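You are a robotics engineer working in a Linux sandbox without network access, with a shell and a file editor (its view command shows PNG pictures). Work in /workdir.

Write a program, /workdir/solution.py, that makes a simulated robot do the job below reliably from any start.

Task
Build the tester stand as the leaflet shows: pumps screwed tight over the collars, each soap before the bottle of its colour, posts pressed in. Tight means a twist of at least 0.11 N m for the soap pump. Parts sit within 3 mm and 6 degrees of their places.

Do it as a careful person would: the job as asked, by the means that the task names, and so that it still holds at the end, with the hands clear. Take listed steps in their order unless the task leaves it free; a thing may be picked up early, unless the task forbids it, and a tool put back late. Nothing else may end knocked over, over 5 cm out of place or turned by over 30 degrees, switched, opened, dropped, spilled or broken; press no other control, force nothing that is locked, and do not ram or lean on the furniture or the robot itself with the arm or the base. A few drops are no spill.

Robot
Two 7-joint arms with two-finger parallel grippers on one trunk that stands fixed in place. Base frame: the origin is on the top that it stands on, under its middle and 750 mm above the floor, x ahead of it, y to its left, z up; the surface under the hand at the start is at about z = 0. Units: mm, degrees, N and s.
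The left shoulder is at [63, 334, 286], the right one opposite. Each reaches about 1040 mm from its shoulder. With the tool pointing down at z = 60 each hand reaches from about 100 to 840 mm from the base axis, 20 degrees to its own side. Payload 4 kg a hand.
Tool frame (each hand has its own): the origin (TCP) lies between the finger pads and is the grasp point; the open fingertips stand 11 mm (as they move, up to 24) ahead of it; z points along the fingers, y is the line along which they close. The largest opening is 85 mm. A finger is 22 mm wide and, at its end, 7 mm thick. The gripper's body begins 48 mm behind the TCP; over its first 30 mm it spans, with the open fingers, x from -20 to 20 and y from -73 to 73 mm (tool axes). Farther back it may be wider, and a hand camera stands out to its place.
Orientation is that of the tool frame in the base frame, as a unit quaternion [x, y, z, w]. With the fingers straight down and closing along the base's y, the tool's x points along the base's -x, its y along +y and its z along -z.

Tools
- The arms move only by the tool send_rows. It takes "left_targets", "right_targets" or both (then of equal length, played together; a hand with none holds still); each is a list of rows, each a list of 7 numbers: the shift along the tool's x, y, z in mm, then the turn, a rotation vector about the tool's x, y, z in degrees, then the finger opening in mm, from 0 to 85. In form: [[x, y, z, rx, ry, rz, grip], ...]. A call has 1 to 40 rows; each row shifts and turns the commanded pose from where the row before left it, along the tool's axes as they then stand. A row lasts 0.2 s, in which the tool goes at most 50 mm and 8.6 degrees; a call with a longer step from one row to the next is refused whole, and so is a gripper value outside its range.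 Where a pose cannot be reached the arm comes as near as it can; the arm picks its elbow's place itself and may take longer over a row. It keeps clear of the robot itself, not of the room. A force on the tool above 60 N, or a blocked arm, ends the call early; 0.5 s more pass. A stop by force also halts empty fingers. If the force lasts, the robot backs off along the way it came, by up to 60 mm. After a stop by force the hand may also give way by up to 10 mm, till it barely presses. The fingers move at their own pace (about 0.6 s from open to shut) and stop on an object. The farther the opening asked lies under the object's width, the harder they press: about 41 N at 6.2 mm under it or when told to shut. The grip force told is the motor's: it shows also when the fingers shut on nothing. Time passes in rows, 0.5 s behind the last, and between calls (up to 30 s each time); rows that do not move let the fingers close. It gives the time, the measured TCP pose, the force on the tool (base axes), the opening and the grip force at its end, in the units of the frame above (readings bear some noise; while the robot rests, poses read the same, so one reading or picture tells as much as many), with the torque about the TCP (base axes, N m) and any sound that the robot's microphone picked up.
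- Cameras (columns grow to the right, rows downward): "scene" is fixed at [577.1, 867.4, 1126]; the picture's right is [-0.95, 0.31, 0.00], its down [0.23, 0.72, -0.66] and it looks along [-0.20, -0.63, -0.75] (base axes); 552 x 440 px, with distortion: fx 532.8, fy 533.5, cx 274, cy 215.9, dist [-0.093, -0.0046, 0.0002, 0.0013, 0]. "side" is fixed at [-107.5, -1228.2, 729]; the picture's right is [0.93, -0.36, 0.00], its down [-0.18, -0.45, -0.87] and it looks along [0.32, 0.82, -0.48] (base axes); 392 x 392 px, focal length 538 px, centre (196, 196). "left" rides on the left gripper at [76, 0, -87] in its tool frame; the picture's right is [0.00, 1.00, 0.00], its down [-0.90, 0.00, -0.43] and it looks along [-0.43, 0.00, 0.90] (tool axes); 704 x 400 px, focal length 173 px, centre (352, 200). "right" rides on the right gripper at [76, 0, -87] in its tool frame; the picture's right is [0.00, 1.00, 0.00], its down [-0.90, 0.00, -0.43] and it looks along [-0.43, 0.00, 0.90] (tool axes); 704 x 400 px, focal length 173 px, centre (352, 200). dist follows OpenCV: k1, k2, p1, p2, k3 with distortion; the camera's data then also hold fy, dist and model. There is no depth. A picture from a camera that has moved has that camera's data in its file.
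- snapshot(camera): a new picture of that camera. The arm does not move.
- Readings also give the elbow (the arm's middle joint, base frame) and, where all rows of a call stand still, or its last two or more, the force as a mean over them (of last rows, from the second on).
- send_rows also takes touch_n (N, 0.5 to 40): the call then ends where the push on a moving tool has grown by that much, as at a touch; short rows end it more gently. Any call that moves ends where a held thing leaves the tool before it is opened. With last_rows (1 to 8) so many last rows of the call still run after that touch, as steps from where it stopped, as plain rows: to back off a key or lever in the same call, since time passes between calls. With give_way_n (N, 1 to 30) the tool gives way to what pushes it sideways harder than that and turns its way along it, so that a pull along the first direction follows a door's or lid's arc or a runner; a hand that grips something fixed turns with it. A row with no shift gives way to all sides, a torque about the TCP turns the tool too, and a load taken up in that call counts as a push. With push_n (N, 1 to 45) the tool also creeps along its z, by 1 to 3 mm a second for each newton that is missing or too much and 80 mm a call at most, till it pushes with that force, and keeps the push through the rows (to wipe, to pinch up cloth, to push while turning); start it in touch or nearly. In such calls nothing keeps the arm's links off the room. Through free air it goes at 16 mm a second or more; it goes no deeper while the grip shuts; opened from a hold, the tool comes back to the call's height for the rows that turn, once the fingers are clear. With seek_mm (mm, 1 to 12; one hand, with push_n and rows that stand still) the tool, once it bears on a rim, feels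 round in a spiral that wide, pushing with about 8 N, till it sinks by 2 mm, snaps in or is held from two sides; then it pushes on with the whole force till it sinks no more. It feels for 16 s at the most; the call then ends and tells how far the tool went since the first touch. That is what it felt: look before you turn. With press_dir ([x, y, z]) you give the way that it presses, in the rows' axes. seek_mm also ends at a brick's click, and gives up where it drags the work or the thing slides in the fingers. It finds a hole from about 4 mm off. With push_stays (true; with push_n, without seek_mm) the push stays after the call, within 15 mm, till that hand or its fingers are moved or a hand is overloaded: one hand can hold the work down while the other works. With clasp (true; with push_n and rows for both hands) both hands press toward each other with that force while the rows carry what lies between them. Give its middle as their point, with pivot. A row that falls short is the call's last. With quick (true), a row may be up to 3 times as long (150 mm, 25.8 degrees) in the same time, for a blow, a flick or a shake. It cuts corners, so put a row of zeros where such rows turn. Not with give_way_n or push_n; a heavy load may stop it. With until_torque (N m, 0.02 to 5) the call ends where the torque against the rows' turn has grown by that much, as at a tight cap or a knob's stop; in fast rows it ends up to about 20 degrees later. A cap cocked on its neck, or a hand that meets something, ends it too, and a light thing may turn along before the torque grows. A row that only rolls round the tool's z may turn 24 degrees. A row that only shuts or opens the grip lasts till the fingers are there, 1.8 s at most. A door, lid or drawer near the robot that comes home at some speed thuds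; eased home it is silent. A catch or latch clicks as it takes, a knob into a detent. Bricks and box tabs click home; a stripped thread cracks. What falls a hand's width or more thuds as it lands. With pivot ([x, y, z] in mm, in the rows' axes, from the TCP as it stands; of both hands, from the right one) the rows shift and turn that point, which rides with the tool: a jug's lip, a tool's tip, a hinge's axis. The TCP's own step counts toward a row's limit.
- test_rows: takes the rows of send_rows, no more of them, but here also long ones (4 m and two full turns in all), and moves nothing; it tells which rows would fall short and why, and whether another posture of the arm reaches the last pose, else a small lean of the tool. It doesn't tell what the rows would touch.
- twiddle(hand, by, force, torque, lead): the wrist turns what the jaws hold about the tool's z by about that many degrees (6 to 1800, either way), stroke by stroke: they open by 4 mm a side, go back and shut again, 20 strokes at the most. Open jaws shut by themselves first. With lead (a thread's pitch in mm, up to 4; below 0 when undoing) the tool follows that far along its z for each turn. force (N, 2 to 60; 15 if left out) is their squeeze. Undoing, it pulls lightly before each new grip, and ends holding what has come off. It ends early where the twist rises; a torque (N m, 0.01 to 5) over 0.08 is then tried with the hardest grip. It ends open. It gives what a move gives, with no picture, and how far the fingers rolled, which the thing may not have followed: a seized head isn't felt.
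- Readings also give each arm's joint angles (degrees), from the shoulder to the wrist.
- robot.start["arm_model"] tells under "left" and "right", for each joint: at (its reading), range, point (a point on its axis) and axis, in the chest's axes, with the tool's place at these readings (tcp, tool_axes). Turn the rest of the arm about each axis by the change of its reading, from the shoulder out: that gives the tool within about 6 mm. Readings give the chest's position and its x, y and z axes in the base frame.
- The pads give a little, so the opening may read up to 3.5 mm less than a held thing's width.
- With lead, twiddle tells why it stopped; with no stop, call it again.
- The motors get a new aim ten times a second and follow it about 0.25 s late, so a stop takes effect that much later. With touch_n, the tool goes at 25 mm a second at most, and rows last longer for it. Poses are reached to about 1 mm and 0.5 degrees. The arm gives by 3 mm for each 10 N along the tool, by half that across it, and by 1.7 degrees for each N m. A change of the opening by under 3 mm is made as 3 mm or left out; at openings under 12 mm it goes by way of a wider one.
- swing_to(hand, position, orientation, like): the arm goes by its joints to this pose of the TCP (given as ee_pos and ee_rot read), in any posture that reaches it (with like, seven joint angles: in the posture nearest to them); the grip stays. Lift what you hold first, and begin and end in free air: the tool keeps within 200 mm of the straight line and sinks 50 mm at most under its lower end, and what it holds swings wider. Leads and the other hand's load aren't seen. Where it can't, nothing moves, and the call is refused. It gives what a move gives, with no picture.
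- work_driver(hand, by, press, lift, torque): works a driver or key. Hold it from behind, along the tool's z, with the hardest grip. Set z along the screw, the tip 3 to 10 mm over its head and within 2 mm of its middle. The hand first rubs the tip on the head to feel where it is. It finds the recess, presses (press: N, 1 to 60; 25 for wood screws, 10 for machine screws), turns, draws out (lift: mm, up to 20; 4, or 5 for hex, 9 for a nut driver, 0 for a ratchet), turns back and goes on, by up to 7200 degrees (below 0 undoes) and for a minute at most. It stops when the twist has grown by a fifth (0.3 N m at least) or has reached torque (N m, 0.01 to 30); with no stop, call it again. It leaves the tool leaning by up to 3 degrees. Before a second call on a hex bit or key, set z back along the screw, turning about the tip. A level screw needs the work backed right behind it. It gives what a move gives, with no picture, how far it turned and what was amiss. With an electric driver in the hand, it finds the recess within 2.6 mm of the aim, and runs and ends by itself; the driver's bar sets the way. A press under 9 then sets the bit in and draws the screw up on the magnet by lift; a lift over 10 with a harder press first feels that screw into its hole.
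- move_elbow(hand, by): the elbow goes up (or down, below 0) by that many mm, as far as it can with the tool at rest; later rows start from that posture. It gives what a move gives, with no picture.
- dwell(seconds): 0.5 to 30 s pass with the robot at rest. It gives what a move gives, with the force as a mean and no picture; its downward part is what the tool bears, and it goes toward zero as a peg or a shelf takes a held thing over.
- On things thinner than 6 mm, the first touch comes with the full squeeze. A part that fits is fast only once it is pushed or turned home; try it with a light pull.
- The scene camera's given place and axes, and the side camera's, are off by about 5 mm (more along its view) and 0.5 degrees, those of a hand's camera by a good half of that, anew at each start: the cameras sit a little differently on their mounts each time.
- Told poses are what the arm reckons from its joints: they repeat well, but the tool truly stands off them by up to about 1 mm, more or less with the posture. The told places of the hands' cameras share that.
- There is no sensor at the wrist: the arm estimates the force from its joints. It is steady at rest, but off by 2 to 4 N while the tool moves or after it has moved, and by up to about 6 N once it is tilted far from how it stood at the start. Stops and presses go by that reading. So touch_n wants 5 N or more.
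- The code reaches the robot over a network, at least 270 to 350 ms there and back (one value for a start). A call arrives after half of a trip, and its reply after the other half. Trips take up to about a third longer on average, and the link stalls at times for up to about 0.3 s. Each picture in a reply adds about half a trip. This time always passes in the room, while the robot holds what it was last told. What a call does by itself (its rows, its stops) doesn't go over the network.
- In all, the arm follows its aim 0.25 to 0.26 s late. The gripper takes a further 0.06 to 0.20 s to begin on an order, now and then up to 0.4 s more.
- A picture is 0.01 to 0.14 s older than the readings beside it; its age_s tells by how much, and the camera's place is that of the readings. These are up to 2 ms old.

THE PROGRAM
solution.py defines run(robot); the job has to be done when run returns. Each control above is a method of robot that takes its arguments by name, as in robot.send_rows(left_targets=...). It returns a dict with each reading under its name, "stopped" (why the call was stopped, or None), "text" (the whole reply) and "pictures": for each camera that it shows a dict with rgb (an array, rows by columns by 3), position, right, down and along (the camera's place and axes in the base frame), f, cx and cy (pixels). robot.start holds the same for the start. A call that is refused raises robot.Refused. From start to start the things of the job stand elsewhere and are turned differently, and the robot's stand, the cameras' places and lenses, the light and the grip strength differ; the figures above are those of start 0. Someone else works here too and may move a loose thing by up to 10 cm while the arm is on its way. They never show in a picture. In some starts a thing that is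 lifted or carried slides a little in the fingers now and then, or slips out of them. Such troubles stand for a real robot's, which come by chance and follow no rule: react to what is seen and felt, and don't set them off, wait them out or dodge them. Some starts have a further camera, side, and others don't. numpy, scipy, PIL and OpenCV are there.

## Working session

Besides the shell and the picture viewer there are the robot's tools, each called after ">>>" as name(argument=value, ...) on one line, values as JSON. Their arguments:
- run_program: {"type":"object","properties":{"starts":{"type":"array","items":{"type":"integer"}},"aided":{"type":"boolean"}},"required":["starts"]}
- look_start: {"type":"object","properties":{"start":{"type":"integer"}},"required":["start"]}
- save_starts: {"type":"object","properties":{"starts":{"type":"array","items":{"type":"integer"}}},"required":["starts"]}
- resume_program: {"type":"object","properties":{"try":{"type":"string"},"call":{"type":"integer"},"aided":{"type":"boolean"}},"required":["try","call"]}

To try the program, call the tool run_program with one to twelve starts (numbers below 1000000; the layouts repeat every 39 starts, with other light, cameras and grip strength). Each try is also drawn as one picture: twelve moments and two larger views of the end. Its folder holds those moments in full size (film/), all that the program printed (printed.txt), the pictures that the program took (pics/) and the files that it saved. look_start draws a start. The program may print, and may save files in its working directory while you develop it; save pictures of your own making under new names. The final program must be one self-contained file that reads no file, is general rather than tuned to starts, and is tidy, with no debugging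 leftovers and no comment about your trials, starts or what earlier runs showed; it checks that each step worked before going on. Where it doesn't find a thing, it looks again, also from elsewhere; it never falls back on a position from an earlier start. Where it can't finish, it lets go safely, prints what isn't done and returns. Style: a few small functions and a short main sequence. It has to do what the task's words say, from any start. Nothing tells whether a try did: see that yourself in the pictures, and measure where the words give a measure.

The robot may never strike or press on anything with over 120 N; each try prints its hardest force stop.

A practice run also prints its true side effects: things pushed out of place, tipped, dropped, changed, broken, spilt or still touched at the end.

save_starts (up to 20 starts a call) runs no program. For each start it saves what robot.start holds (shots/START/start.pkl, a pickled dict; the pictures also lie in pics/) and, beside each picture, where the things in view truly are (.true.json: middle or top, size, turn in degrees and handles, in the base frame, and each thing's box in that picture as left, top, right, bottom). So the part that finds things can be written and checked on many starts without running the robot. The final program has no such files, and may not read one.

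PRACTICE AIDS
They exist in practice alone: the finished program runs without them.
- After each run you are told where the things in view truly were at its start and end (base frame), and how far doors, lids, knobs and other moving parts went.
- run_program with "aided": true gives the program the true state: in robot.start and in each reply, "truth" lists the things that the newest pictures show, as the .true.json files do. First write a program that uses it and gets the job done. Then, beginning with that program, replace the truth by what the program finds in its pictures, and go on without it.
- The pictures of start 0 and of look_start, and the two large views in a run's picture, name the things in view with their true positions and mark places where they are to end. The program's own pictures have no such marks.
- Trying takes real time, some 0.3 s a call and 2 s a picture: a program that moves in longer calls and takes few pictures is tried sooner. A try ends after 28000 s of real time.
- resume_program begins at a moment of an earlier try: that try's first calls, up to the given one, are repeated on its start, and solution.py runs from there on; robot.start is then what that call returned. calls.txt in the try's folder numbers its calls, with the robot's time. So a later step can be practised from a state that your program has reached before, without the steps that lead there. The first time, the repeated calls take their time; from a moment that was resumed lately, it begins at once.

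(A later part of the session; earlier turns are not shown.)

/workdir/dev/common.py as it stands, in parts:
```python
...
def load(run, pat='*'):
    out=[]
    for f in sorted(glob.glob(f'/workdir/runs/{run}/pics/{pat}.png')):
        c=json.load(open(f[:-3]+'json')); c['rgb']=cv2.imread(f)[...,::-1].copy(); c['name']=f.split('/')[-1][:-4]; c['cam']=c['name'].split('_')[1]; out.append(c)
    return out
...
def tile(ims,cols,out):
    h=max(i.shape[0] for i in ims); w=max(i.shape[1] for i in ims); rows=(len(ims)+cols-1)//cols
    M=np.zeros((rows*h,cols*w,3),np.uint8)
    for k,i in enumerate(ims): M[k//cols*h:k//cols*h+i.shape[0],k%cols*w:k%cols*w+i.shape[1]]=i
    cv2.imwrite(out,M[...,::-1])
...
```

```bash
cd /workdir; cat dev/base.py dev/survey0.py dev/common.py
```

```text
import numpy as np, cv2, pickle
from scipy.spatial.transform import Rotation as Rot

class Arm:
    def __init__(s, robot, hand):
        s.robot, s.hand = robot, hand
        s.grip = 85.0
        s.r = robot.start
    def pose(s):
        return np.array(s.r[s.hand+'_ee_pos']), Rot.from_quat(s.r[s.hand+'_ee_rot']).as_matrix()
    def rows(s, p, R, step=40., ang=8.):
        p0, R0 = s.pose()
        rv = Rot.from_matrix(R0.T @ R).as_rotvec()
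        n = max(1, int(np.ceil(max(np.linalg.norm(p-p0)/step, np.degrees(np.linalg.norm(rv))/ang))))
        out=[]
        for i in range(n):
            Ri = R0 @ Rot.from_rotvec(rv*i/n).as_matrix()
            out.append([*map(float,Ri.T@(p-p0)/n), *map(float,np.degrees(rv)/n), s.grip])
        return out
    def go(s, p, R=None, step=40., ang=8., **kw):
        if R is None: R = s.pose()[1]
        rows = s.rows(np.array(p,float), R, step, ang)
        for i in range(0,len(rows),40):
            s.r = s.robot.send_rows(**{s.hand+'_targets': rows[i:i+40]}, **kw)
            if s.r['stopped']: print('STOP', s.r['stopped']); break
        return s.r
    def send(s, rows, **kw):
        s.r = s.robot.send_rows(**{s.hand+'_targets': rows}, **kw)
        return s.r

def down(yaw=0., pitch=0., roll=0.):
    return (Rot.from_euler('z', yaw, degrees=True) * Rot.from_euler('y', 180-pitch, degrees=True)* Rot.from_euler('z', roll, degrees=True)).as_matrix()

SH={'left':np.array([60,330,285.8]),'right':np.array([60,-330,285.8])}
def ik(hand,T):
    S=SH[hand]; W=T[:3,3]-309.3*T[:3,2]; d=W-S; D=norm(d); L1,L2=420.8,314.3
    az=heading(d); q4=np.degrees(np.arccos(np.clip((D*D-L1*L1-L2*L2)/(2*L1*L2),-1,1)))
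    q2=np.degrees(np.arccos(d[2]/D)-np.arccos(np.clip((L1*L1+D*D-L2*L2)/(2*L1*D),-1,1)))
    R=pose(yaw=az,pitch=q2+q4)[:3,:3].T@T[:3,:3]@pose(yaw=180)[:3,:3]
    a5,q6,a7=Rotation.from_matrix(R).as_euler('ZYZ',degrees=True)
    s=1 if hand=='left' else -1
    return [-s*az,q2,0,q4,s*a5,q6,s*a7]
def cur(r,h):
    T=np.eye(4); T[:3,:3]=Rotation.from_quat(r[h+'_ee_rot']).as_matrix(); T[:3,3]=r[h+'_ee_pos']; return T
def rows(Ts):
    out=[]
    for A,B in zip(Ts,Ts[1:]):
        D=inv(A)@B; out.append([*map(float,D[:3,3]),*map(float,Rotation.from_matrix(D[:3,:3]).as_rotvec(degrees=True)),85.])
    return out
def polar(h,az,r,z,pitch=0):
    return pose(SH[h]*[1,1,0],az)@pose([r,0,z],0,180+pitch,180)
def run(robot):
    vs=[View(c,table_colour(c['rgb'])) for c in robot.start['pictures'].values()]
    TB=find_table(vs); r=robot.start
    spots={'left':[],'right':[]}
    for u,v in [(130,180),(130,480),(370,480),(370,180),(610,180),(610,480),(850,480),(850,180),(1090,180),(1090,480)]:
        p=apply(TB,np.array([-v,u,0.])); d={h:norm((p-SH[h])[:2]) for h in HANDS}
        h=min(HANDS,key=lambda h:abs(d[h]-480))
        spots[h].append((heading(p-SH[h]),np.clip(d[h]-76,200,600)))
    st={}
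    for h in HANDS:
        T=cur(r,h); d=T[:3,3]-SH[h]; 
        r=robot.send_rows(**{h+'_targets':rows([shifted(T,UP*(335-T[2,3])*k/3) for k in range(4)])})
    for h in HANDS:
        T=cur(r,h); d=T[:3,3]-SH[h]; st[h]=np.array([heading(d),min(norm(d[:2]),400)])
        G=polar(h,*st[h],335); q=ik(h,G)
        try:
            r=robot.swing_to(hand=h,position=G[:3,3].tolist(),orientation=Rotation.from_matrix(G[:3,:3]).as_quat().tolist(),like=[float(x) for x in q])
        except robot.Refused as e: print('refused',e); return
    def go(h,b):
        nonlocal r
        a=st[h]; b=np.array(b); n=int(max(abs(b[0]-a[0])/8,np.hypot(np.radians(b[0]-a[0])*max(a[1],b[1]),b[1]-a[1])/40))+1
        R=rows([cur(r,h)]+[polar(h,*(a+(b-a)*k/n),335) for k in range(1,n+1)])+[[0,0,0,0,0,0,85]]
        for i in range(0,len(R),40): r=robot.send_rows(**{h+'_targets':R[i:i+40]})
        st[h]=b
        if r['stopped'] or 'short' in r['text']: print(r['stopped'],r['text'].split('time_s')[0])
    w=heading(TB[:,0])
    park={'left':(w+70,260),'right':(w-70,260) if norm(apply(inv(TB),SH['right'])[0])>400 else (w-95,260)}
    go('left',park['left'])
    for h in ('right','left'):
        for sp in sorted(spots[h],reverse=(h=='right')):
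            go(h,sp); robot.snapshot(camera=h)
        if h=='right': go(h,park[h])
import cv2,numpy as np,json,glob,pickle
def load(run, pat='*'):
    out=[]
    for f in sorted(glob.glob(f'/workdir/runs/{run}/pics/{pat}.png')):
        c=json.load(open(f[:-3]+'json')); c['rgb']=cv2.imread(f)[...,::-1].copy(); c['name']=f.split('/')[-1][:-4]; c['cam']=c['name'].split('_')[1]; out.append(c)
    return out
def truth(s): return json.load(open(f'/workdir/shots/{s%39}/pics/000_scene.true.json'))['things']
def tile(ims,cols,out):
    h=max(i.shape[0] for i in ims); w=max(i.shape[1] for i in ims); rows=(len(ims)+cols-1)//cols
    M=np.zeros((rows*h,cols*w,3),np.uint8)
    for k,i in enumerate(ims): M[k//cols*h:k//cols*h+i.shape[0],k%cols*w:k%cols*w+i.shape[1]]=i
    cv2.imwrite(out,M[...,::-1])
def draw(v,things,others=(),S=4,crop=None,edges=False,G=None):
    im=cv2.resize(v.rgb,None,fx=S,fy=S,interpolation=cv2.INTER_CUBIC); allp=[]
    for t in things:
        P,N,rim=G['outline'](t,v,others)
        uv=v.project(G['apply'](t.T,P))[0]; allp+=list(uv)
        for p in uv: cv2.circle(im,tuple(np.int32((p+.5)*S*8-4)),8,(255,0,255) if t.colour not in('pink','red') else (0,0,255),-1,shift=3)
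    if crop and allp:
        c=(np.min(allp,0)+np.max(allp,0))/2*S; h=crop//2; x,y=int(np.clip(c[0],h,im.shape[1]-h)),int(np.clip(c[1],h,im.shape[0]-h)); im=im[y-h:y+h,x-h:x+h]
    return im.copy()
```

View /workdir/start0/pics/000_scene.png

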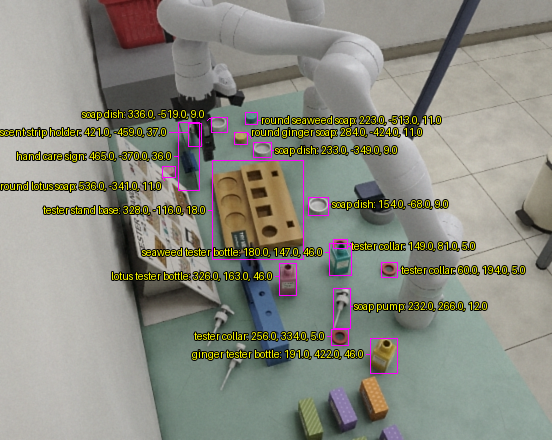

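```bash
cd /workdir; ls runs/008_start0 runs/008_start0/pics runs/004_start0/pics runs/007_start0/pics shots/0 shots/0/pics; python3 -c "
import json
for t in json.load(open('shots/0/pics/000_scene.true.json'))['things']: print(t)
"; cat dev/dims4.py dev/ortho0.py dev/t2.py; cat solution.py | tail -70
```

```text
runs/004_start0/pics:
000_left.json
000_left.png
000_right.json
000_right.png
000_scene.json
000_scene.png
000_side.json
000_side.png
004_left.json
004_left.png
008_left.json
008_left.png
011_left.json
011_left.png
015_left.json
015_left.png
019_left.json
019_left.png
022_left.json
022_left.png
026_left.json
026_left.png
029_left.json
029_left.png
033_left.json
033_left.png
038_left.json
038_left.png
041_left.json
041_left.png
045_left.json
045_left.png
050_left.json
050_left.png
053_left.json
053_left.png
057_left.json
057_left.png
061_left.json
061_left.png
064_left.json
064_left.png
069_right.json
069_right.png
073_right.json
073_right.png
077_right.json
077_right.png

runs/007_start0/pics:
000_left.json
000_left.png
000_right.json
000_right.png
000_scene.json
000_scene.png
000_side.json
000_side.png
011_right.json
011_right.png
013_right.json
013_right.png
016_right.json
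016_right.png
018_right.json
018_right.png
021_right.json
021_right.png
025_left.json
025_left.png
027_left.json
027_left.png
030_left.json
030_left.png
032_left.json
032_left.png
035_left.json
035_left.png

runs/008_start0:
calls.txt
film
film.png
pics
printed.txt
solution.py

runs/008_start0/pics:
000_left.json
000_left.png
000_right.json
000_right.png
000_scene.json
000_scene.png
000_side.json
000_side.png
003_left.json
003_left.png
007_left.json
007_left.png
012_left.json
012_left.png
018_left.json
018_left.png
023_left.json
023_left.png
027_left.json
027_left.png
032_left.json
032_left.png
037_left.json
037_left.png
040_left.json
040_left.png
046_right.json
046_right.png
050_right.json
050_right.png
053_right.json
053_right.png
062_right.json
062_right.png
066_right.json
066_right.png
070_right.json
070_right.png
073_right.json
073_right.png
076_right.json
076_right.png
078_right.json
078_right.png
080_right.json
080_right.png

shots/0:
pics
start.pkl

shots/0/pics:
000_left.json
000_left.png
000_left.true.json
000_right.json
000_right.png
000_right.true.json
000_scene.json
000_scene.png
000_scene.true.json
000_side.json
000_side.png
000_side.true.json
{'name': 'tester stand base', 'centre': [328.0, -116.0, 18.0], 'size': [310.0, 204.0, 36.0], 'yaw': 84.0, 'tilt': 0, 'foot_top_z': [0.0, 36.0], 'box': [212, 160, 303, 259]}
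{'name': 'ginger tester bottle', 'centre': [191.0, 422.0, 46.0], 'size': [40.0, 40.0, 92.0], 'yaw': 128.0, 'tilt': 0, 'foot_top_z': [0.0, 92.0], 'box': [370, 338, 397, 373]}
{'name': 'tester collar', 'centre': [256.0, 334.0, 5.0], 'size': [38.0, 38.0, 10.0], 'yaw': -77.0, 'tilt': 0, 'foot_top_z': [0.0, 10.0], 'box': [331, 329, 348, 345]}
{'name': 'soap dish', 'centre': [154.0, -68.0, 9.0], 'size': [56.0, 56.0, 18.0], 'yaw': -102.0, 'tilt': 0, 'foot_top_z': [0.0, 18.0], 'box': [308, 197, 328, 215]}
{'name': 'round ginger soap', 'centre': [284.0, -424.0, 11.0], 'size': [39.0, 39.0, 22.0], 'yaw': 176.0, 'tilt': 0, 'foot_top_z': [0.0, 22.0], 'box': [234, 132, 247, 144]}
{'name': 'lotus tester bottle', 'centre': [326.0, 163.0, 46.0], 'size': [40.0, 40.0, 92.0], 'yaw': -105.0, 'tilt': 0, 'foot_top_z': [0.0, 92.0], 'box': [279, 263, 296, 295]}
{'name': 'tester collar', 'centre': [149.0, 81.0, 5.0], 'size': [38.0, 38.0, 10.0], 'yaw': 65.0, 'tilt': 0, 'foot_top_z': [0.0, 10.0], 'box': [333, 239, 347, 248]}
{'name': 'soap dish', 'centre': [336.0, -519.0, 9.0], 'size': [56.0, 56.0, 18.0], 'yaw': -158.0, 'tilt': 0, 'foot_top_z': [0.0, 18.0], 'box': [211, 117, 227, 132]}
{'name': 'round lotus soap', 'centre': [536.0, -341.0, 11.0], 'size': [39.0, 39.0, 22.0], 'yaw': -17.0, 'tilt': 0, 'foot_top_z': [0.0, 22.0], 'box': [162, 166, 175, 177]}
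{'name': 'seaweed tester bottle', 'centre': [180.0, 147.0, 46.0], 'size': [40.0, 40.0, 92.0], 'yaw': 87.0, 'tilt': 0, 'foot_top_z': [0.0, 92.0], 'box': [329, 243, 351, 275]}
{'name': 'tester collar', 'centre': [60.0, 194.0, 5.0], 'size': [38.0, 38.0, 10.0], 'yaw': 10.0, 'tilt': 0, 'foot_top_z': [0.0, 10.0], 'box': [381, 262, 397, 277]}
{'name': 'soap dish', 'centre': [233.0, -349.0, 9.0], 'size': [56.0, 56.0, 18.0], 'yaw': -27.0, 'tilt': 0, 'foot_top_z': [0.0, 18.0], 'box': [253, 142, 271, 157]}
{'name': 'round seaweed soap', 'centre': [223.0, -513.0, 11.0], 'size': [39.0, 39.0, 22.0], 'yaw': -66.0, 'tilt': 0, 'foot_top_z': [0.0, 22.0], 'box': [245, 112, 257, 124]}
{'name': 'scent strip holder', 'centre': [421.0, -459.0, 37.0], 'size': [40.0, 40.0, 74.0], 'yaw': 32.0, 'tilt': 0, 'foot_top_z': [0.0, 74.0], 'box': [188, 123, 201, 146]}
{'name': 'hand care sign', 'centre': [465.0, -370.0, 36.0], 'size': [250.0, 3.0, 62.0], 'yaw': -90.0, 'tilt': 0, 'foot_top_z': [5.0, 67.0], 'box': [178, 122, 199, 190]}
{'name': 'soap pump', 'centre': [232.0, 266.0, 12.0], 'size': [29.0, 38.0, 112.0], 'yaw': -37.0, 'tilt': 90, 'foot_top_z': [-10.0, 34.0], 'box': [333, 288, 350, 328]}
exec(open('dev/dims.py').read().split("if __name__")[0])
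for k,T in pickle.load(open('dev/cal0.pkl','rb')).items(): V[k].T=T
def scalefit(t,vs,sig,oth=[],reaches=(8,6,4,3,2,2)):
    T0=t.T.copy(); h=t.solids[0].half*[1,1,2]
    def place(x): t.T=T0@twist([*x[:3],0,0,x[3]])@np.diag([*(1+x[4:]/h),1])
    q=align([(t,v) for v in vs],oth,place,sig,reaches)
    print(t,len(vs),round(q,2),t.T[:3,3],round(heading(t.T[:,0]),1),'size',h*norm(t.T[:3,:3],axis=0))
L=lambda t,f:sees(t,f,'left')
SHAPES['x']=[Solid(0,4,135,22)]
# triangulate by hand: rack top corners and post top
def tri(obs):
    A=0;b=0
    for k,(u,w) in obs:
        v=V[k]; d=v.T[:3,:3]@np.r_[(np.array([u,w])-v.centre)/v.f,1]; d/=norm(d); M=np.eye(3)-np.outer(d,d); A=A+M;b=b+M@v.T[:3,3]
    return np.linalg.solve(A,b)
c=lambda x,y,ox,oy:((x-ox)/1.5+212-.5,(y-oy)/1.5-.5)
print('rack corner',tri([('8:003l',c(181,212,0,0)),('8:007l',c(591,257,420,0)),('8:012l',c(1020,311,840,0))]),tri([('8:003l',c(182,261,0,0)),('8:007l',c(590,317,420,0)),('8:012l',c(1021,351,840,0))]))
d=lambda x,y,ox,oy:((x-ox)/1.6+100-.5,(y-oy)/1.6-.5)
print('rack far',tri([('4:050l',d(1474,224,806,0)),('4:053l',d(497,668,0,464))]),tri([('4:050l',d(1460,282,806,0)),('4:053l',d(490,742,0,464))]))
print('post tops',tri([('8:003l',c(210,234,0,0)),('8:007l',c(630,285,420,0)),('4:050l',d(1133,248,806,0))]),tri([('8:003l',c(277,234,0,0)),('8:007l',c(725,287,420,0)),('4:050l',d(1218,250,806,0))]))
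print('holes',[tri([('4:050l',d(*a,806,0)),('4:053l',d(*b,0,464))]) for a,b in [((1281,249),(261,700)),((1354,250),(352,702)),((1427,252),(443,705))]])
print('pump tip',tri([('8:023l',c(286,540,0,390)),('8:027l',c(701,565,420,390)),('4:061l',d(510,1113,0,928))]),'head',tri([('8:023l',c(148,716,0,390)),('4:064l',d(1318,958,806,928)),('4:061l',d(356,976,0,928))]))
b=Thing('bottle',pose([326,163,0],-105),'pink'); print(refine(b,L(b,300),[],[3,3,0,0,0,5]),b.T[:3,3],heading(b.T[:,0])); rimfit(b,0,L(b,300),(1,1,3,2,2))
r=Thing('collar',pose([256,334,0]),'red'); print(refine(r,L(r,300),[],[3,3,0,0,0,0]),r.T[:3,3]); rimfit(r,0,L(r,250),(1,1,1,2,2))
S=10; ims=[]
def ortho(v,F,x0,x1,y0,y1):
    X,Y=np.meshgrid(np.arange(x0,x1,1/S),np.arange(y1,y0,-1/S)); im=cv2.remap(v.rgb,v.project(apply(F,np.dstack([X,Y,0*X])))[0].astype('f4'),None,cv2.INTER_CUBIC)
    for x in range(x0,x1,5):
        for y in range(y0,y1,5): cv2.circle(im,((x-x0)*S,(y1-y)*S),2 if x%10==0 and y%10==0 else 1,(0,0,255) if x and y else (255,0,0),-1)
    return im
F=pose([232,266,14.5],-127+8)
ims=[ortho(V[k],F,-70,70,-25,30) for k in('8:023l','4:061l')]
tile(ims,1,'view/a.png')
import cv2,numpy as np,pickle,json,glob,sys
def proj(c,P):
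    d=P-np.array(c['position']); z=d@np.array(c['along'])
    z=np.where(z>1,z,np.nan)
    x=d@np.array(c['right'])/z; y=d@np.array(c['down'])/z
    if 'dist' in c:
        k1,k2,p1,p2,k3=c['dist'][:5]; r=x*x+y*y; g=1+k1*r+k2*r*r+k3*r**3
        x,y=x*g+2*p1*x*y+p2*(r+2*x*x),y*g+p1*(r+2*y*y)+2*p2*x*y
        x=np.where(r<1,x,np.nan)
    return np.nan_to_num(x*c['f']+c['cx']-.5,nan=-9),np.nan_to_num(y*c.get('fy',c['f'])+c['cy']-.5,nan=-9)
if __name__=='__main__':
    S=4.
    Y,X=np.meshgrid(np.arange(850,-950,-S),np.arange(900,-200,-S))
    P=np.dstack([X,Y,0*X]); ims=[]
    for s in map(int,sys.argv[1:]):
        d=pickle.load(open(f'shots/{s}/start.pkl','rb'))
        out=np.zeros(X.shape+(3,),np.uint8); best=np.full(X.shape,1e9)
        for k,c in d['pictures'].items():
            u,v=proj(c,P); im=c['rgb'][...,::-1]
            w=cv2.remap(im,u.astype('f4'),v.astype('f4'),cv2.INTER_LINEAR)
            ok=(u>0)&(v>0)&(u<im.shape[1]-1)&(v<im.shape[0]-1)
            cost=np.linalg.norm(P-np.array(c['position']),axis=-1)+1e10*~ok
            if k in('left','right'): cost+=1e5*((v>228)&(np.abs(u-352)<120+(v-228)*1.0))+1e5*(np.abs(u-352)>260)
            m=cost<best; out[m]=w[m]; best[m]=cost[m]
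        for y in(330,-330,0): cv2.circle(out,(int((850-y)/S),int((900-(60 if y else 0))/S)),12,(0,0,255),1)
        cv2.line(out,(0,int(200/S)),(999,int(200/S)),(255,0,0),1)
        cv2.putText(out,str(s),(3,18),0,0.6,(0,0,255),2); ims.append(out)
    while len(ims)%4: ims.append(ims[0]*0)
    cv2.imwrite('view/a.png',np.vstack([np.hstack(ims[i:i+4]) for i in range(0,len(ims),4)]))
import sys; sys.path.insert(0,'dev')
from common import *
for f in ('a_head','b_view'): exec(open(f'src/{f}.py').read())
ims=[]
for run in sorted(glob.glob('runs/007*')+['runs/006_start2']):
    if run.endswith('start4'): continue
    ds=load(run[5:]); vs=[View(c,table_colour(c['rgb'])) for c in ds]
    TB=find_table(vs[:4] if ds[3]['cam']=='side' else vs[:3])
    vs=[v for v,c in zip(vs,ds) if not c['name'].startswith('000')]
    S=1.6
    U,V=np.meshgrid(np.arange(1230,560,-S),np.arange(0,-730,-S)); P=apply(TB,np.dstack([V,U,0*U+12]))
    out=np.zeros(U.shape+(3,),'u1'); best=np.full(U.shape,1e9)
    for v in vs:
        uv,z=v.project(P); ok=(uv[...,0]>0)&(uv[...,0]<703)&(uv[...,1]>0)&(uv[...,1]<225)
        cost=norm(P-v.T[:3,3],axis=-1)+1e10*~ok; m=cost<best; out[m]=read(v.rgb,uv)[m]; best[m]=cost[m]
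    cv2.putText(out,run.split('start')[1],(3,18),0,0.6,(255,0,0),2); ims.append(out)
tile(ims,4,'view/a.png')
import numpy as np, cv2, pickle
from scipy.spatial.transform import Rotation as Rot

class Arm:
    def __init__(s, robot, hand):
        s.robot, s.hand = robot, hand
        s.grip = 85.0
        s.r = robot.start
    def pose(s):
        return np.array(s.r[s.hand+'_ee_pos']), Rot.from_quat(s.r[s.hand+'_ee_rot']).as_matrix()
    def rows(s, p, R, step=40., ang=8.):
        p0, R0 = s.pose()
        rv = Rot.from_matrix(R0.T @ R).as_rotvec()
        n = max(1, int(np.ceil(max(np.linalg.norm(p-p0)/step, np.degrees(np.linalg.norm(rv))/ang))))
        out=[]
        for i in range(n):
            Ri = R0 @ Rot.from_rotvec(rv*i/n).as_matrix()
            out.append([*map(float,Ri.T@(p-p0)/n), *map(float,np.degrees(rv)/n), s.grip])
        return out
    def go(s, p, R=None, step=40., ang=8., **kw):
        if R is None: R = s.pose()[1]
        rows = s.rows(np.array(p,float), R, step, ang)
        for i in range(0,len(rows),40):
            s.r = s.robot.send_rows(**{s.hand+'_targets': rows[i:i+40]}, **kw)
            if s.r['stopped']: print('STOP', s.r['stopped']); break
        return s.r
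    def send(s, rows, **kw):
        s.r = s.robot.send_rows(**{s.hand+'_targets': rows}, **kw)
        return s.r

def down(yaw=0., pitch=0., roll=0.):
    return (Rot.from_euler('z', yaw, degrees=True) * Rot.from_euler('y', 180-pitch, degrees=True)* Rot.from_euler('z', roll, degrees=True)).as_matrix()
def camgo(A, cam, R):
    p=np.array(cam)-R@np.array([76,0,-87.])
    r=A.go(p,R); A.r=A.send([[0,0,0,0,0,0,A.grip]]*2)
    A.robot.snapshot(camera=A.hand)
def run(robot):
    L=Arm(robot,'left'); Rr=Arm(robot,'right')
    # posts at about (415,90),(415,145)
    camgo(L,(415,118,330),down(0,-15))
    camgo(L,(410,118,270),down(0,-25))
    L.go([380,118,300]); camgo(L,(250,118,250),down(0,10))
    L.go([400,200,330]); L.go([420,260,330],down(-90,0)); camgo(L,(415,280,240),down(-90,10))
    L.go([300,270,300]); camgo(L,(232,266,150),down(-90,-15)); camgo(L,(232,330,135),down(-90,0))
    L.go([300,230,250]); camgo(L,(326,290,170),down(-90,10))
    L.go([330,200,330]); camgo(L,(330,-60,260),down(-90,-10)); camgo(L,(330,-116,200),down(-90,-20));  L.go([330,200,330])
    Rr.r=L.r
    Rr.go([412,-472,330]); camgo(Rr,(330,-440,180),down(0,10))
    camgo(Rr,(230,-400,130),down(0,0)); camgo(Rr,(200,-349,125),down(0,0))
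    Rr.go([300,-400,300]); Rr.go([400,-400,300],down(90,0));Rr.go([480,-400,300],down(180,0)); camgo(Rr,(590,-370,190),down(180,0)); camgo(Rr,(425,-459,200),down(180,-15))
    camgo(Rr,(380,-116,260),down(180,-10))
    # finger and servo tests
    Rr.go([300,-250,200],down(180,0))
    for g in (60,40,20,0):
        Rr.grip=g; r=Rr.send([[0,0,0,0,0,0,g]]); print(g,r['right_width'],r['right_grip_force'],r['time_s']); robot.snapshot(camera='right')
    for k in range(4):
        r=Rr.go([330,-320,40]); print(r['right_ee_pos'],r['right_wrist_force'],r['time_s'])
        r=robot.dwell(seconds=0.5); Rr.r=r; print('  ',r['right_ee_pos'],r['right_wrist_force'])
    for tn in (5,8):
        r=Rr.send([[0,0,2,0,0,0,0]]*12,touch_n=tn); print(r['text'][:260]); print(r['right_ee_pos'],r['right_wrist_force'])
        r=Rr.go([330,-320,40]); print(r['right_ee_pos'],r['right_wrist_force'])
    Rr.go([330,-320,200])
```

```bash
cd /workdir; cat dev/dims.py; cat dev/leaf.py; python3 dev/ortho0.py 0 1 2 3 4 5 6 7 8 9 10 11
```

```text
import sys; sys.path.insert(0,'dev')
from common import *
for f in ('a_head','b_view','c_things','d_fit'): exec(open(f'src/{f}.py').read())
np.set_printoptions(precision=2,suppress=True,linewidth=150)
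V={}
for run in('004_start0','008_start0','007_start0'):
    for c in load(run):
        if c['cam'] in HANDS and not c['name'].startswith('000'):
            v=View(c,table_colour(c['rgb'],np.array([.13,.06,5.]))); v.free[222:]=0; v.cam=c['cam']; V[run[2]+':'+c['name'][:3]+c['cam'][0]]=v
for k in ['8:073r','8:076r','8:078r','8:080r']+[k for k in V if k[0]=='4' and int(k[2:5])<35]: V.pop(k)
base=Thing('base',pose([328,-116,0],84),'wood')
def sees(t,far,cam=None):
    return [v for v in V.values() if cam in(None,v.cam) and norm(v.T[:3,3]-t.centre)<far and len(outline(t,v,[])[0])>25]
def calib():
    vs=sees(base,520); T0=base.T.copy(); C0={id(v):v.T.copy() for v in V.values()}
    def place(x):
        base.T=T0@twist([x[0],x[1],0,0,0,x[2]])
        for v in V.values(): v.T=C0[id(v)]@twist(x[3:9] if v.cam=='left' else x[9:15])
    q=align([(base,v) for v in vs],[],place,[5,5,2]+[4,4,4,.5,.5,.5]*2,(6,4,3,2,2))
    print('calib',len(vs),q,base.T[:3,3],heading(base.T[:,0]))
    for h in HANDS:
        v=[v for v in vs if v.cam==h][0]; D=inv(v.told)@v.T; print(h,D[:3,3],Rotation.from_matrix(D[:3,:3]).as_rotvec(degrees=True))
def rimfit(t,k,vs,sig=(2,2,0,2,2)):
    r0=RIMS[t.kind][k]; c=r0.mean(0); h=np.abs(r0-c).max(0); keep=RIMS[t.kind]; RIMS['tmp']=[r0-c]
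    u=Thing('tmp',t.T@pose(c),t.colour,[Solid(-1000,-999,.1)]); 
    def place(x): u.T=t.T@pose(c+x[:3])@np.diag([1+x[3]/h[0],1+x[4]/h[1],1,1])
    q=align([(u,v) for v in vs],[],place,sig,(4,3,2,1.5)); D=inv(t.T)@u.T
    print(' rim',k,'c',D[:3,3],'half',h[:2]*np.diag(D)[:2],round(q,2))
if __name__=='__main__':
    for i in range(2): calib()
    vs=sees(base,330)
    for k in range(7): rimfit(base,k,vs,(2,2,3,2,2))
    tile([draw(V[k],[base],S=3,crop=800,G=globals()) for k in('4:038l','8:040l','8:070r','4:073r')],2,'view/a.png')
import cv2,numpy as np
ims=[]
for s in range(39):
    im=cv2.imread(f'shots/{s}/pics/000_left.png')
    im=cv2.rotate(im[100:300,100:450],cv2.ROTATE_180).copy()
    cv2.putText(im,str(s),(3,14),0,0.5,(0,0,255),2)
    ims.append(im)
ims.append(ims[0]*0)
cv2.imwrite('view/b.png',np.vstack([np.hstack(ims[i:i+5]) for i in range(0,40,5)]))
```

View /workdir/view/a.png

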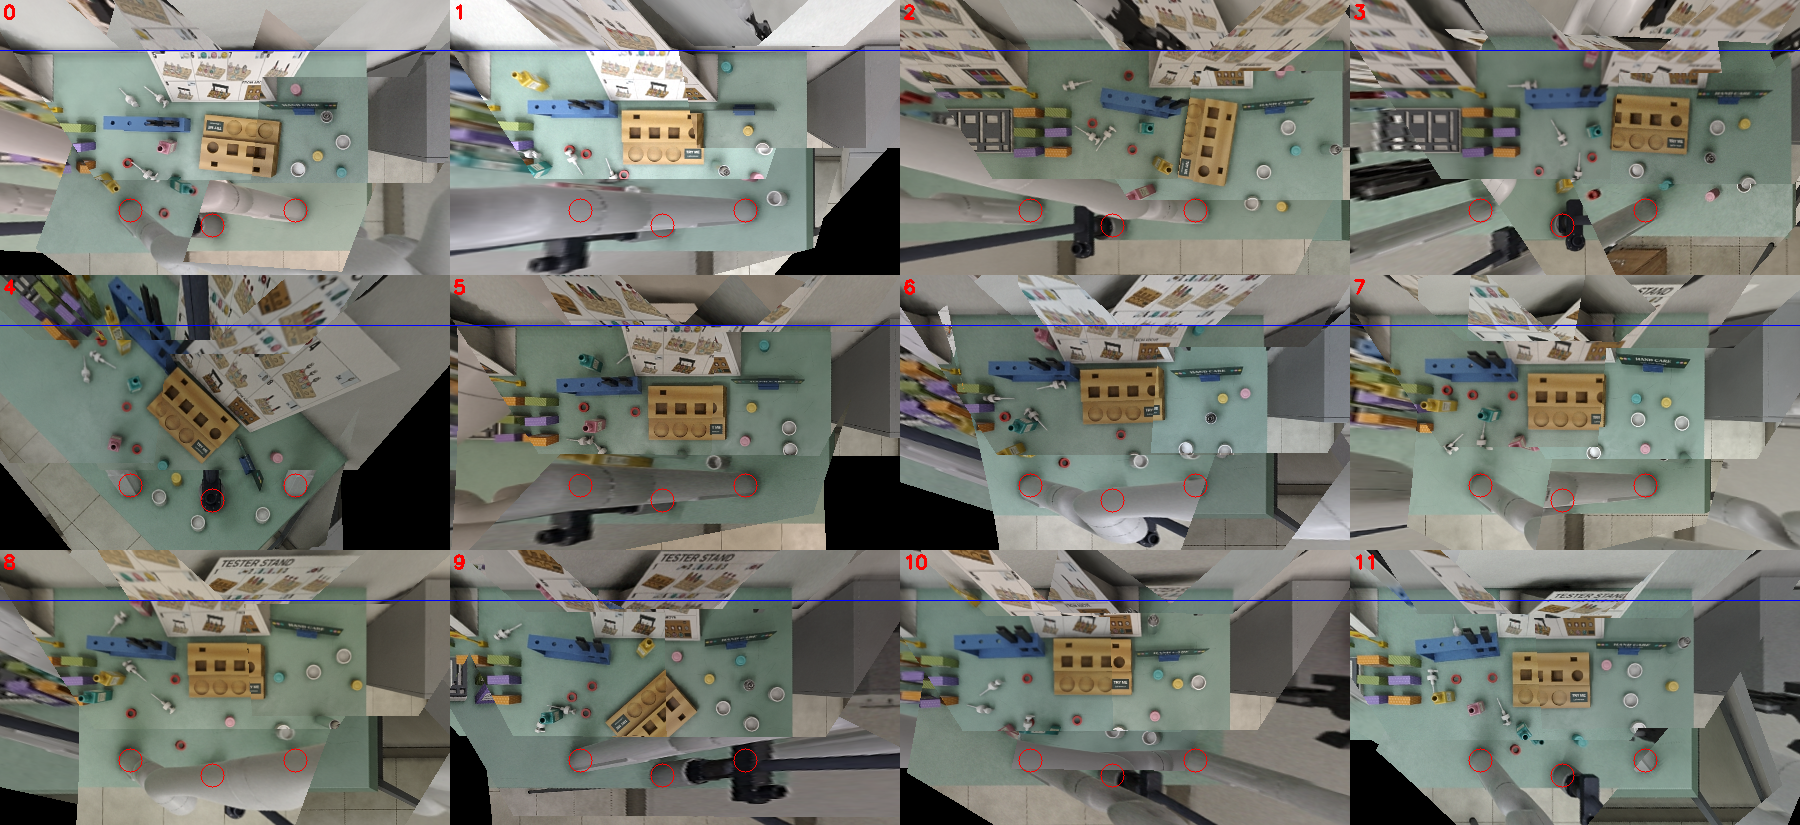

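```bash
cd /workdir; python3 -c "
import pickle
for s in (0,4):
  d=pickle.load(open(f'shots/{s}/start.pkl','rb'))
  print(d.keys())
  for h in ('left','right'):
    print(h, d['arm_model'][h])
  print(d['chest position'],d['chest axes'])
"; cat runs/008_start0/calls.txt | tail -8; cat runs/008_start0/printed.txt
```

```text
dict_keys(['stopped', 'text', 'time_s', 'left_ee_pos', 'left_ee_rot', 'left_wrist_force', 'left_wrist_torque', 'left_width', 'left_grip_force', 'left_joint angles', 'left_elbow', 'right_ee_pos', 'right_ee_rot', 'right_wrist_force', 'right_wrist_torque', 'right_width', 'right_grip_force', 'right_joint angles', 'right_elbow', 'chest position', 'chest axes', 'pictures', 'arm_model'])
left {'at': [35.22, 31.86, -12.58, 52.48, 6.64, 96.23, 134.82], 'range': [[-175.0, 175.0], [-126.0, 126.0], [-175.0, 175.0], [2.0, 145.0], [-175.0, 175.0], [-117.0, 117.0], [-175.0, 175.0]], 'point': [[60.0, 330.0, -128.3], [63.1, 334.4, 0.0], [157.5, 275.6, 178.7], [243.7, 207.1, 358.1], [385.1, 55.6, 381.5], [459.1, -19.2, 393.0], [459.0, -19.4, 225.5]], 'axis': [[0.0, 0.0, -1.0], [0.5767, 0.817, 0.0], [0.4313, -0.3044, 0.8493], [0.7139, 0.6907, -0.1149], [0.7002, -0.7056, 0.1086], [0.7099, 0.7044, -0.0001], [0.0, -0.0001, -1.0]], 'slides': [False, False, False, False, False, False, False], 'tcp': [459.0, -19.4, 83.5], 'tool_axes': [[-1.0, 0.0008, 0.0], [0.0008, 1.0, -0.0001], [0.0, -0.0001, -1.0]]}
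right {'at': [22.1, 15.36, 56.94, 99.07, -13.5, 72.83, -142.12], 'range': [[-175.0, 175.0], [-126.0, 126.0], [-175.0, 175.0], [2.0, 145.0], [-175.0, 175.0], [-117.0, 117.0], [-175.0, 175.0]], 'point': [[60.0, -330.0, -128.3], [62.0, -335.0, 0.0], [116.1, -319.9, 202.9], [171.2, -293.8, 404.3], [331.8, -411.0, 341.5], [411.8, -473.0, 310.3], [412.0, -472.8, 142.8]], 'axis': [[0.0, 0.0, 1.0], [-0.3762, 0.9265, 0.0], [-0.2455, -0.0997, -0.9643], [0.5435, 0.8095, -0.222], [-0.754, 0.5871, 0.2947], [0.6146, 0.7888, 0.0011], [-0.001, -0.0005, 1.0]], 'slides': [False, False, False, False, False, False, False], 'tcp': [412.2, -472.7, 0.8], 'tool_axes': [[-1.0, 0.0008, -0.001], [0.0008, 1.0, 0.0005], [0.001, 0.0005, -1.0]]}
[-0.1, -0.1, 285.5] [[1.0, -0.0002, 0.0], [0.0002, 1.0, 0.0], [0.0, 0.0, 1.0]]
dict_keys(['stopped', 'text', 'time_s', 'left_ee_pos', 'left_ee_rot', 'left_wrist_force', 'left_wrist_torque', 'left_width', 'left_grip_force', 'left_joint angles', 'left_elbow', 'right_ee_pos', 'right_ee_rot', 'right_wrist_force', 'right_wrist_torque', 'right_width', 'right_grip_force', 'right_joint angles', 'right_elbow', 'chest position', 'chest axes', 'pictures', 'arm_model'])
left {'at': [115.65, -37.8, 75.45, 94.0, 36.64, 95.59, 140.28], 'range': [[-175.0, 175.0], [-126.0, 126.0], [-175.0, 175.0], [2.0, 145.0], [-175.0, 175.0], [-117.0, 117.0], [-175.0, 175.0]], 'point': [[60.0, 330.0, -128.3], [64.8, 327.7, 0.0], [126.4, 441.1, 166.3], [178.6, 553.7, 336.3], [334.8, 417.6, 360.6], [415.9, 350.2, 371.0], [416.0, 350.1, 203.6]], 'axis': [[0.0, 0.0, -1.0], [0.9015, -0.4328, 0.0], [0.2652, 0.5525, 0.7902], [0.5575, 0.5808, -0.5932], [0.7662, -0.635, 0.0984], [0.638, 0.77, 0.0009], [0.0013, 0.0, -1.0]], 'slides': [False, False, False, False, False, False, False], 'tcp': [416.2, 350.1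, 61.5], 'tool_axes': [[-1.0, -0.0013, -0.0013], [-0.0013, 1.0, 0.0], [0.0013, 0.0, -1.0]]}
right {'at': [48.42, 21.72, 1.73, 76.74, -0.62, 81.43, 133.25], 'range': [[-175.0, 175.0], [-126.0, 126.0], [-175.0, 175.0], [2.0, 145.0], [-175.0, 175.0], [-117.0, 117.0], [-175.0, 175.0]], 'point': [[60.0, -330.0, -128.3], [64.0, -333.6, 0.0], [120.4, -279.6, 195.5], [167.5, -217.0, 390.9], [304.2, -62.5, 360.2], [375.9, 13.9, 344.6], [376.0, 14.2, 177.2]], 'axis': [[0.0, 0.0, 1.0], [-0.7481, 0.6636, 0.0], [-0.2455, -0.2768, -0.929], [-0.7291, 0.6843, -0.0112], [-0.6781, -0.7201, 0.1469], [-0.728, 0.6855, -0.0004], [-0.0018, -0.0012, 1.0]], 'slides': [False, False, False, False, False, False, False], 'tcp': [376.3, 14.4, 35.1], 'tool_axes': [[-1.0, 0.0004, -0.0018], [0.0004, 1.0, 0.0012], [0.0018, 0.0012, -1.0]]}
[0.0, 0.1, 285.8] [[1.0, 0.0002, 0.0], [-0.0002, 1.0, 0.0], [0.0, 0.0, 1.0]]
71 106.2 s dwell
72 107.4 s send_rows
73 108.8 s dwell
74 111.6 s send_rows
75 112.7 s send_rows
76 115.8 s send_rows
77 116.8 s send_rows
78 118.5 s send_rows
60 60.0 0.0 91.2
40 40.0 0.1 93.3
20 20.1 0.1 95.4
0 0.0 31.3 97.3
[329.4, -320.5, 39.6] [-0.5, -0.2, 0.0] 99.9
   [329.7, -320.1, 39.8] [-0.4, -0.2, 0.0]
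[330.1, -319.2, 39.5] [-0.8, 0.6, 0.4] 102.4
   [330.0, -319.3, 39.4] [-0.9, 0.6, 0.5]
[329.6, -320.0, 40.6] [-2.1, -0.3, 1.7] 104.9
   [329.6, -320.1, 40.5] [-2.2, -0.3, 1.8]
[330.6, -320.6, 39.3] [-1.8, -1.2, 1.0] 107.4
   [330.6, -320.5, 39.4] [-1.8, -1.3, 1.0]
time_s: 111.6
left_ee_pos: [327.3, 199.2, 330.2]
left_ee_rot: [0.698, 0.695, 0.123, -0.121]
left_wrist_force: [0.1, 0.6, 1.7]
left_wrist_torque: [-0.29, -0.08, 0.03]
left_width: 85.2
left_grip_force: 0.0
left_joint angles: [-11.4, 47.5, -106.6, 96.4, 43.7, 117
[330.7, -320.1, 24.0] [-0.4, -2.1, 1.0]
[330.1, -320.0, 40.2] [-0.9, -1.2, 0.8]
time_s: 115.8
left_ee_pos: [327.3, 199.2, 330.2]
left_ee_rot: [0.698, 0.695, 0.123, -0.121]
left_wrist_force: [0.0, 0.3, 1.7]
left_wrist_torque: [-0.24, -0.08, 0.02]
left_width: 85.2
left_grip_force: 0.2
left_joint angles: [-11.4, 47.5, -106.6, 96.4, 43.7, 117
[330.2, -319.7, 24.1] [-1.2, -0.7, 0.9]
[329.8, -320.0, 40.2] [-0.1, 0.5, 0.6]
```

```bash
cd /workdir; python3 -c "
import cv2,numpy as np,sys
sys.path.insert(0,'dev')
from common import *
cs=load('004_start0','0[0-2]*_left')
print([c['name'] for c in cs])
tile([cv2.resize(cv2.rotate(c['rgb'][:260,130:580],cv2.ROTATE_180),None,fx=1.6,fy=1.6,interpolation=cv2.INTER_CUBIC) for c in cs[1:7]],2,'view/a.png')
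"
```

```text
['000_left', '004_left', '008_left', '011_left', '015_left', '019_left', '022_left', '026_left', '029_left']
```

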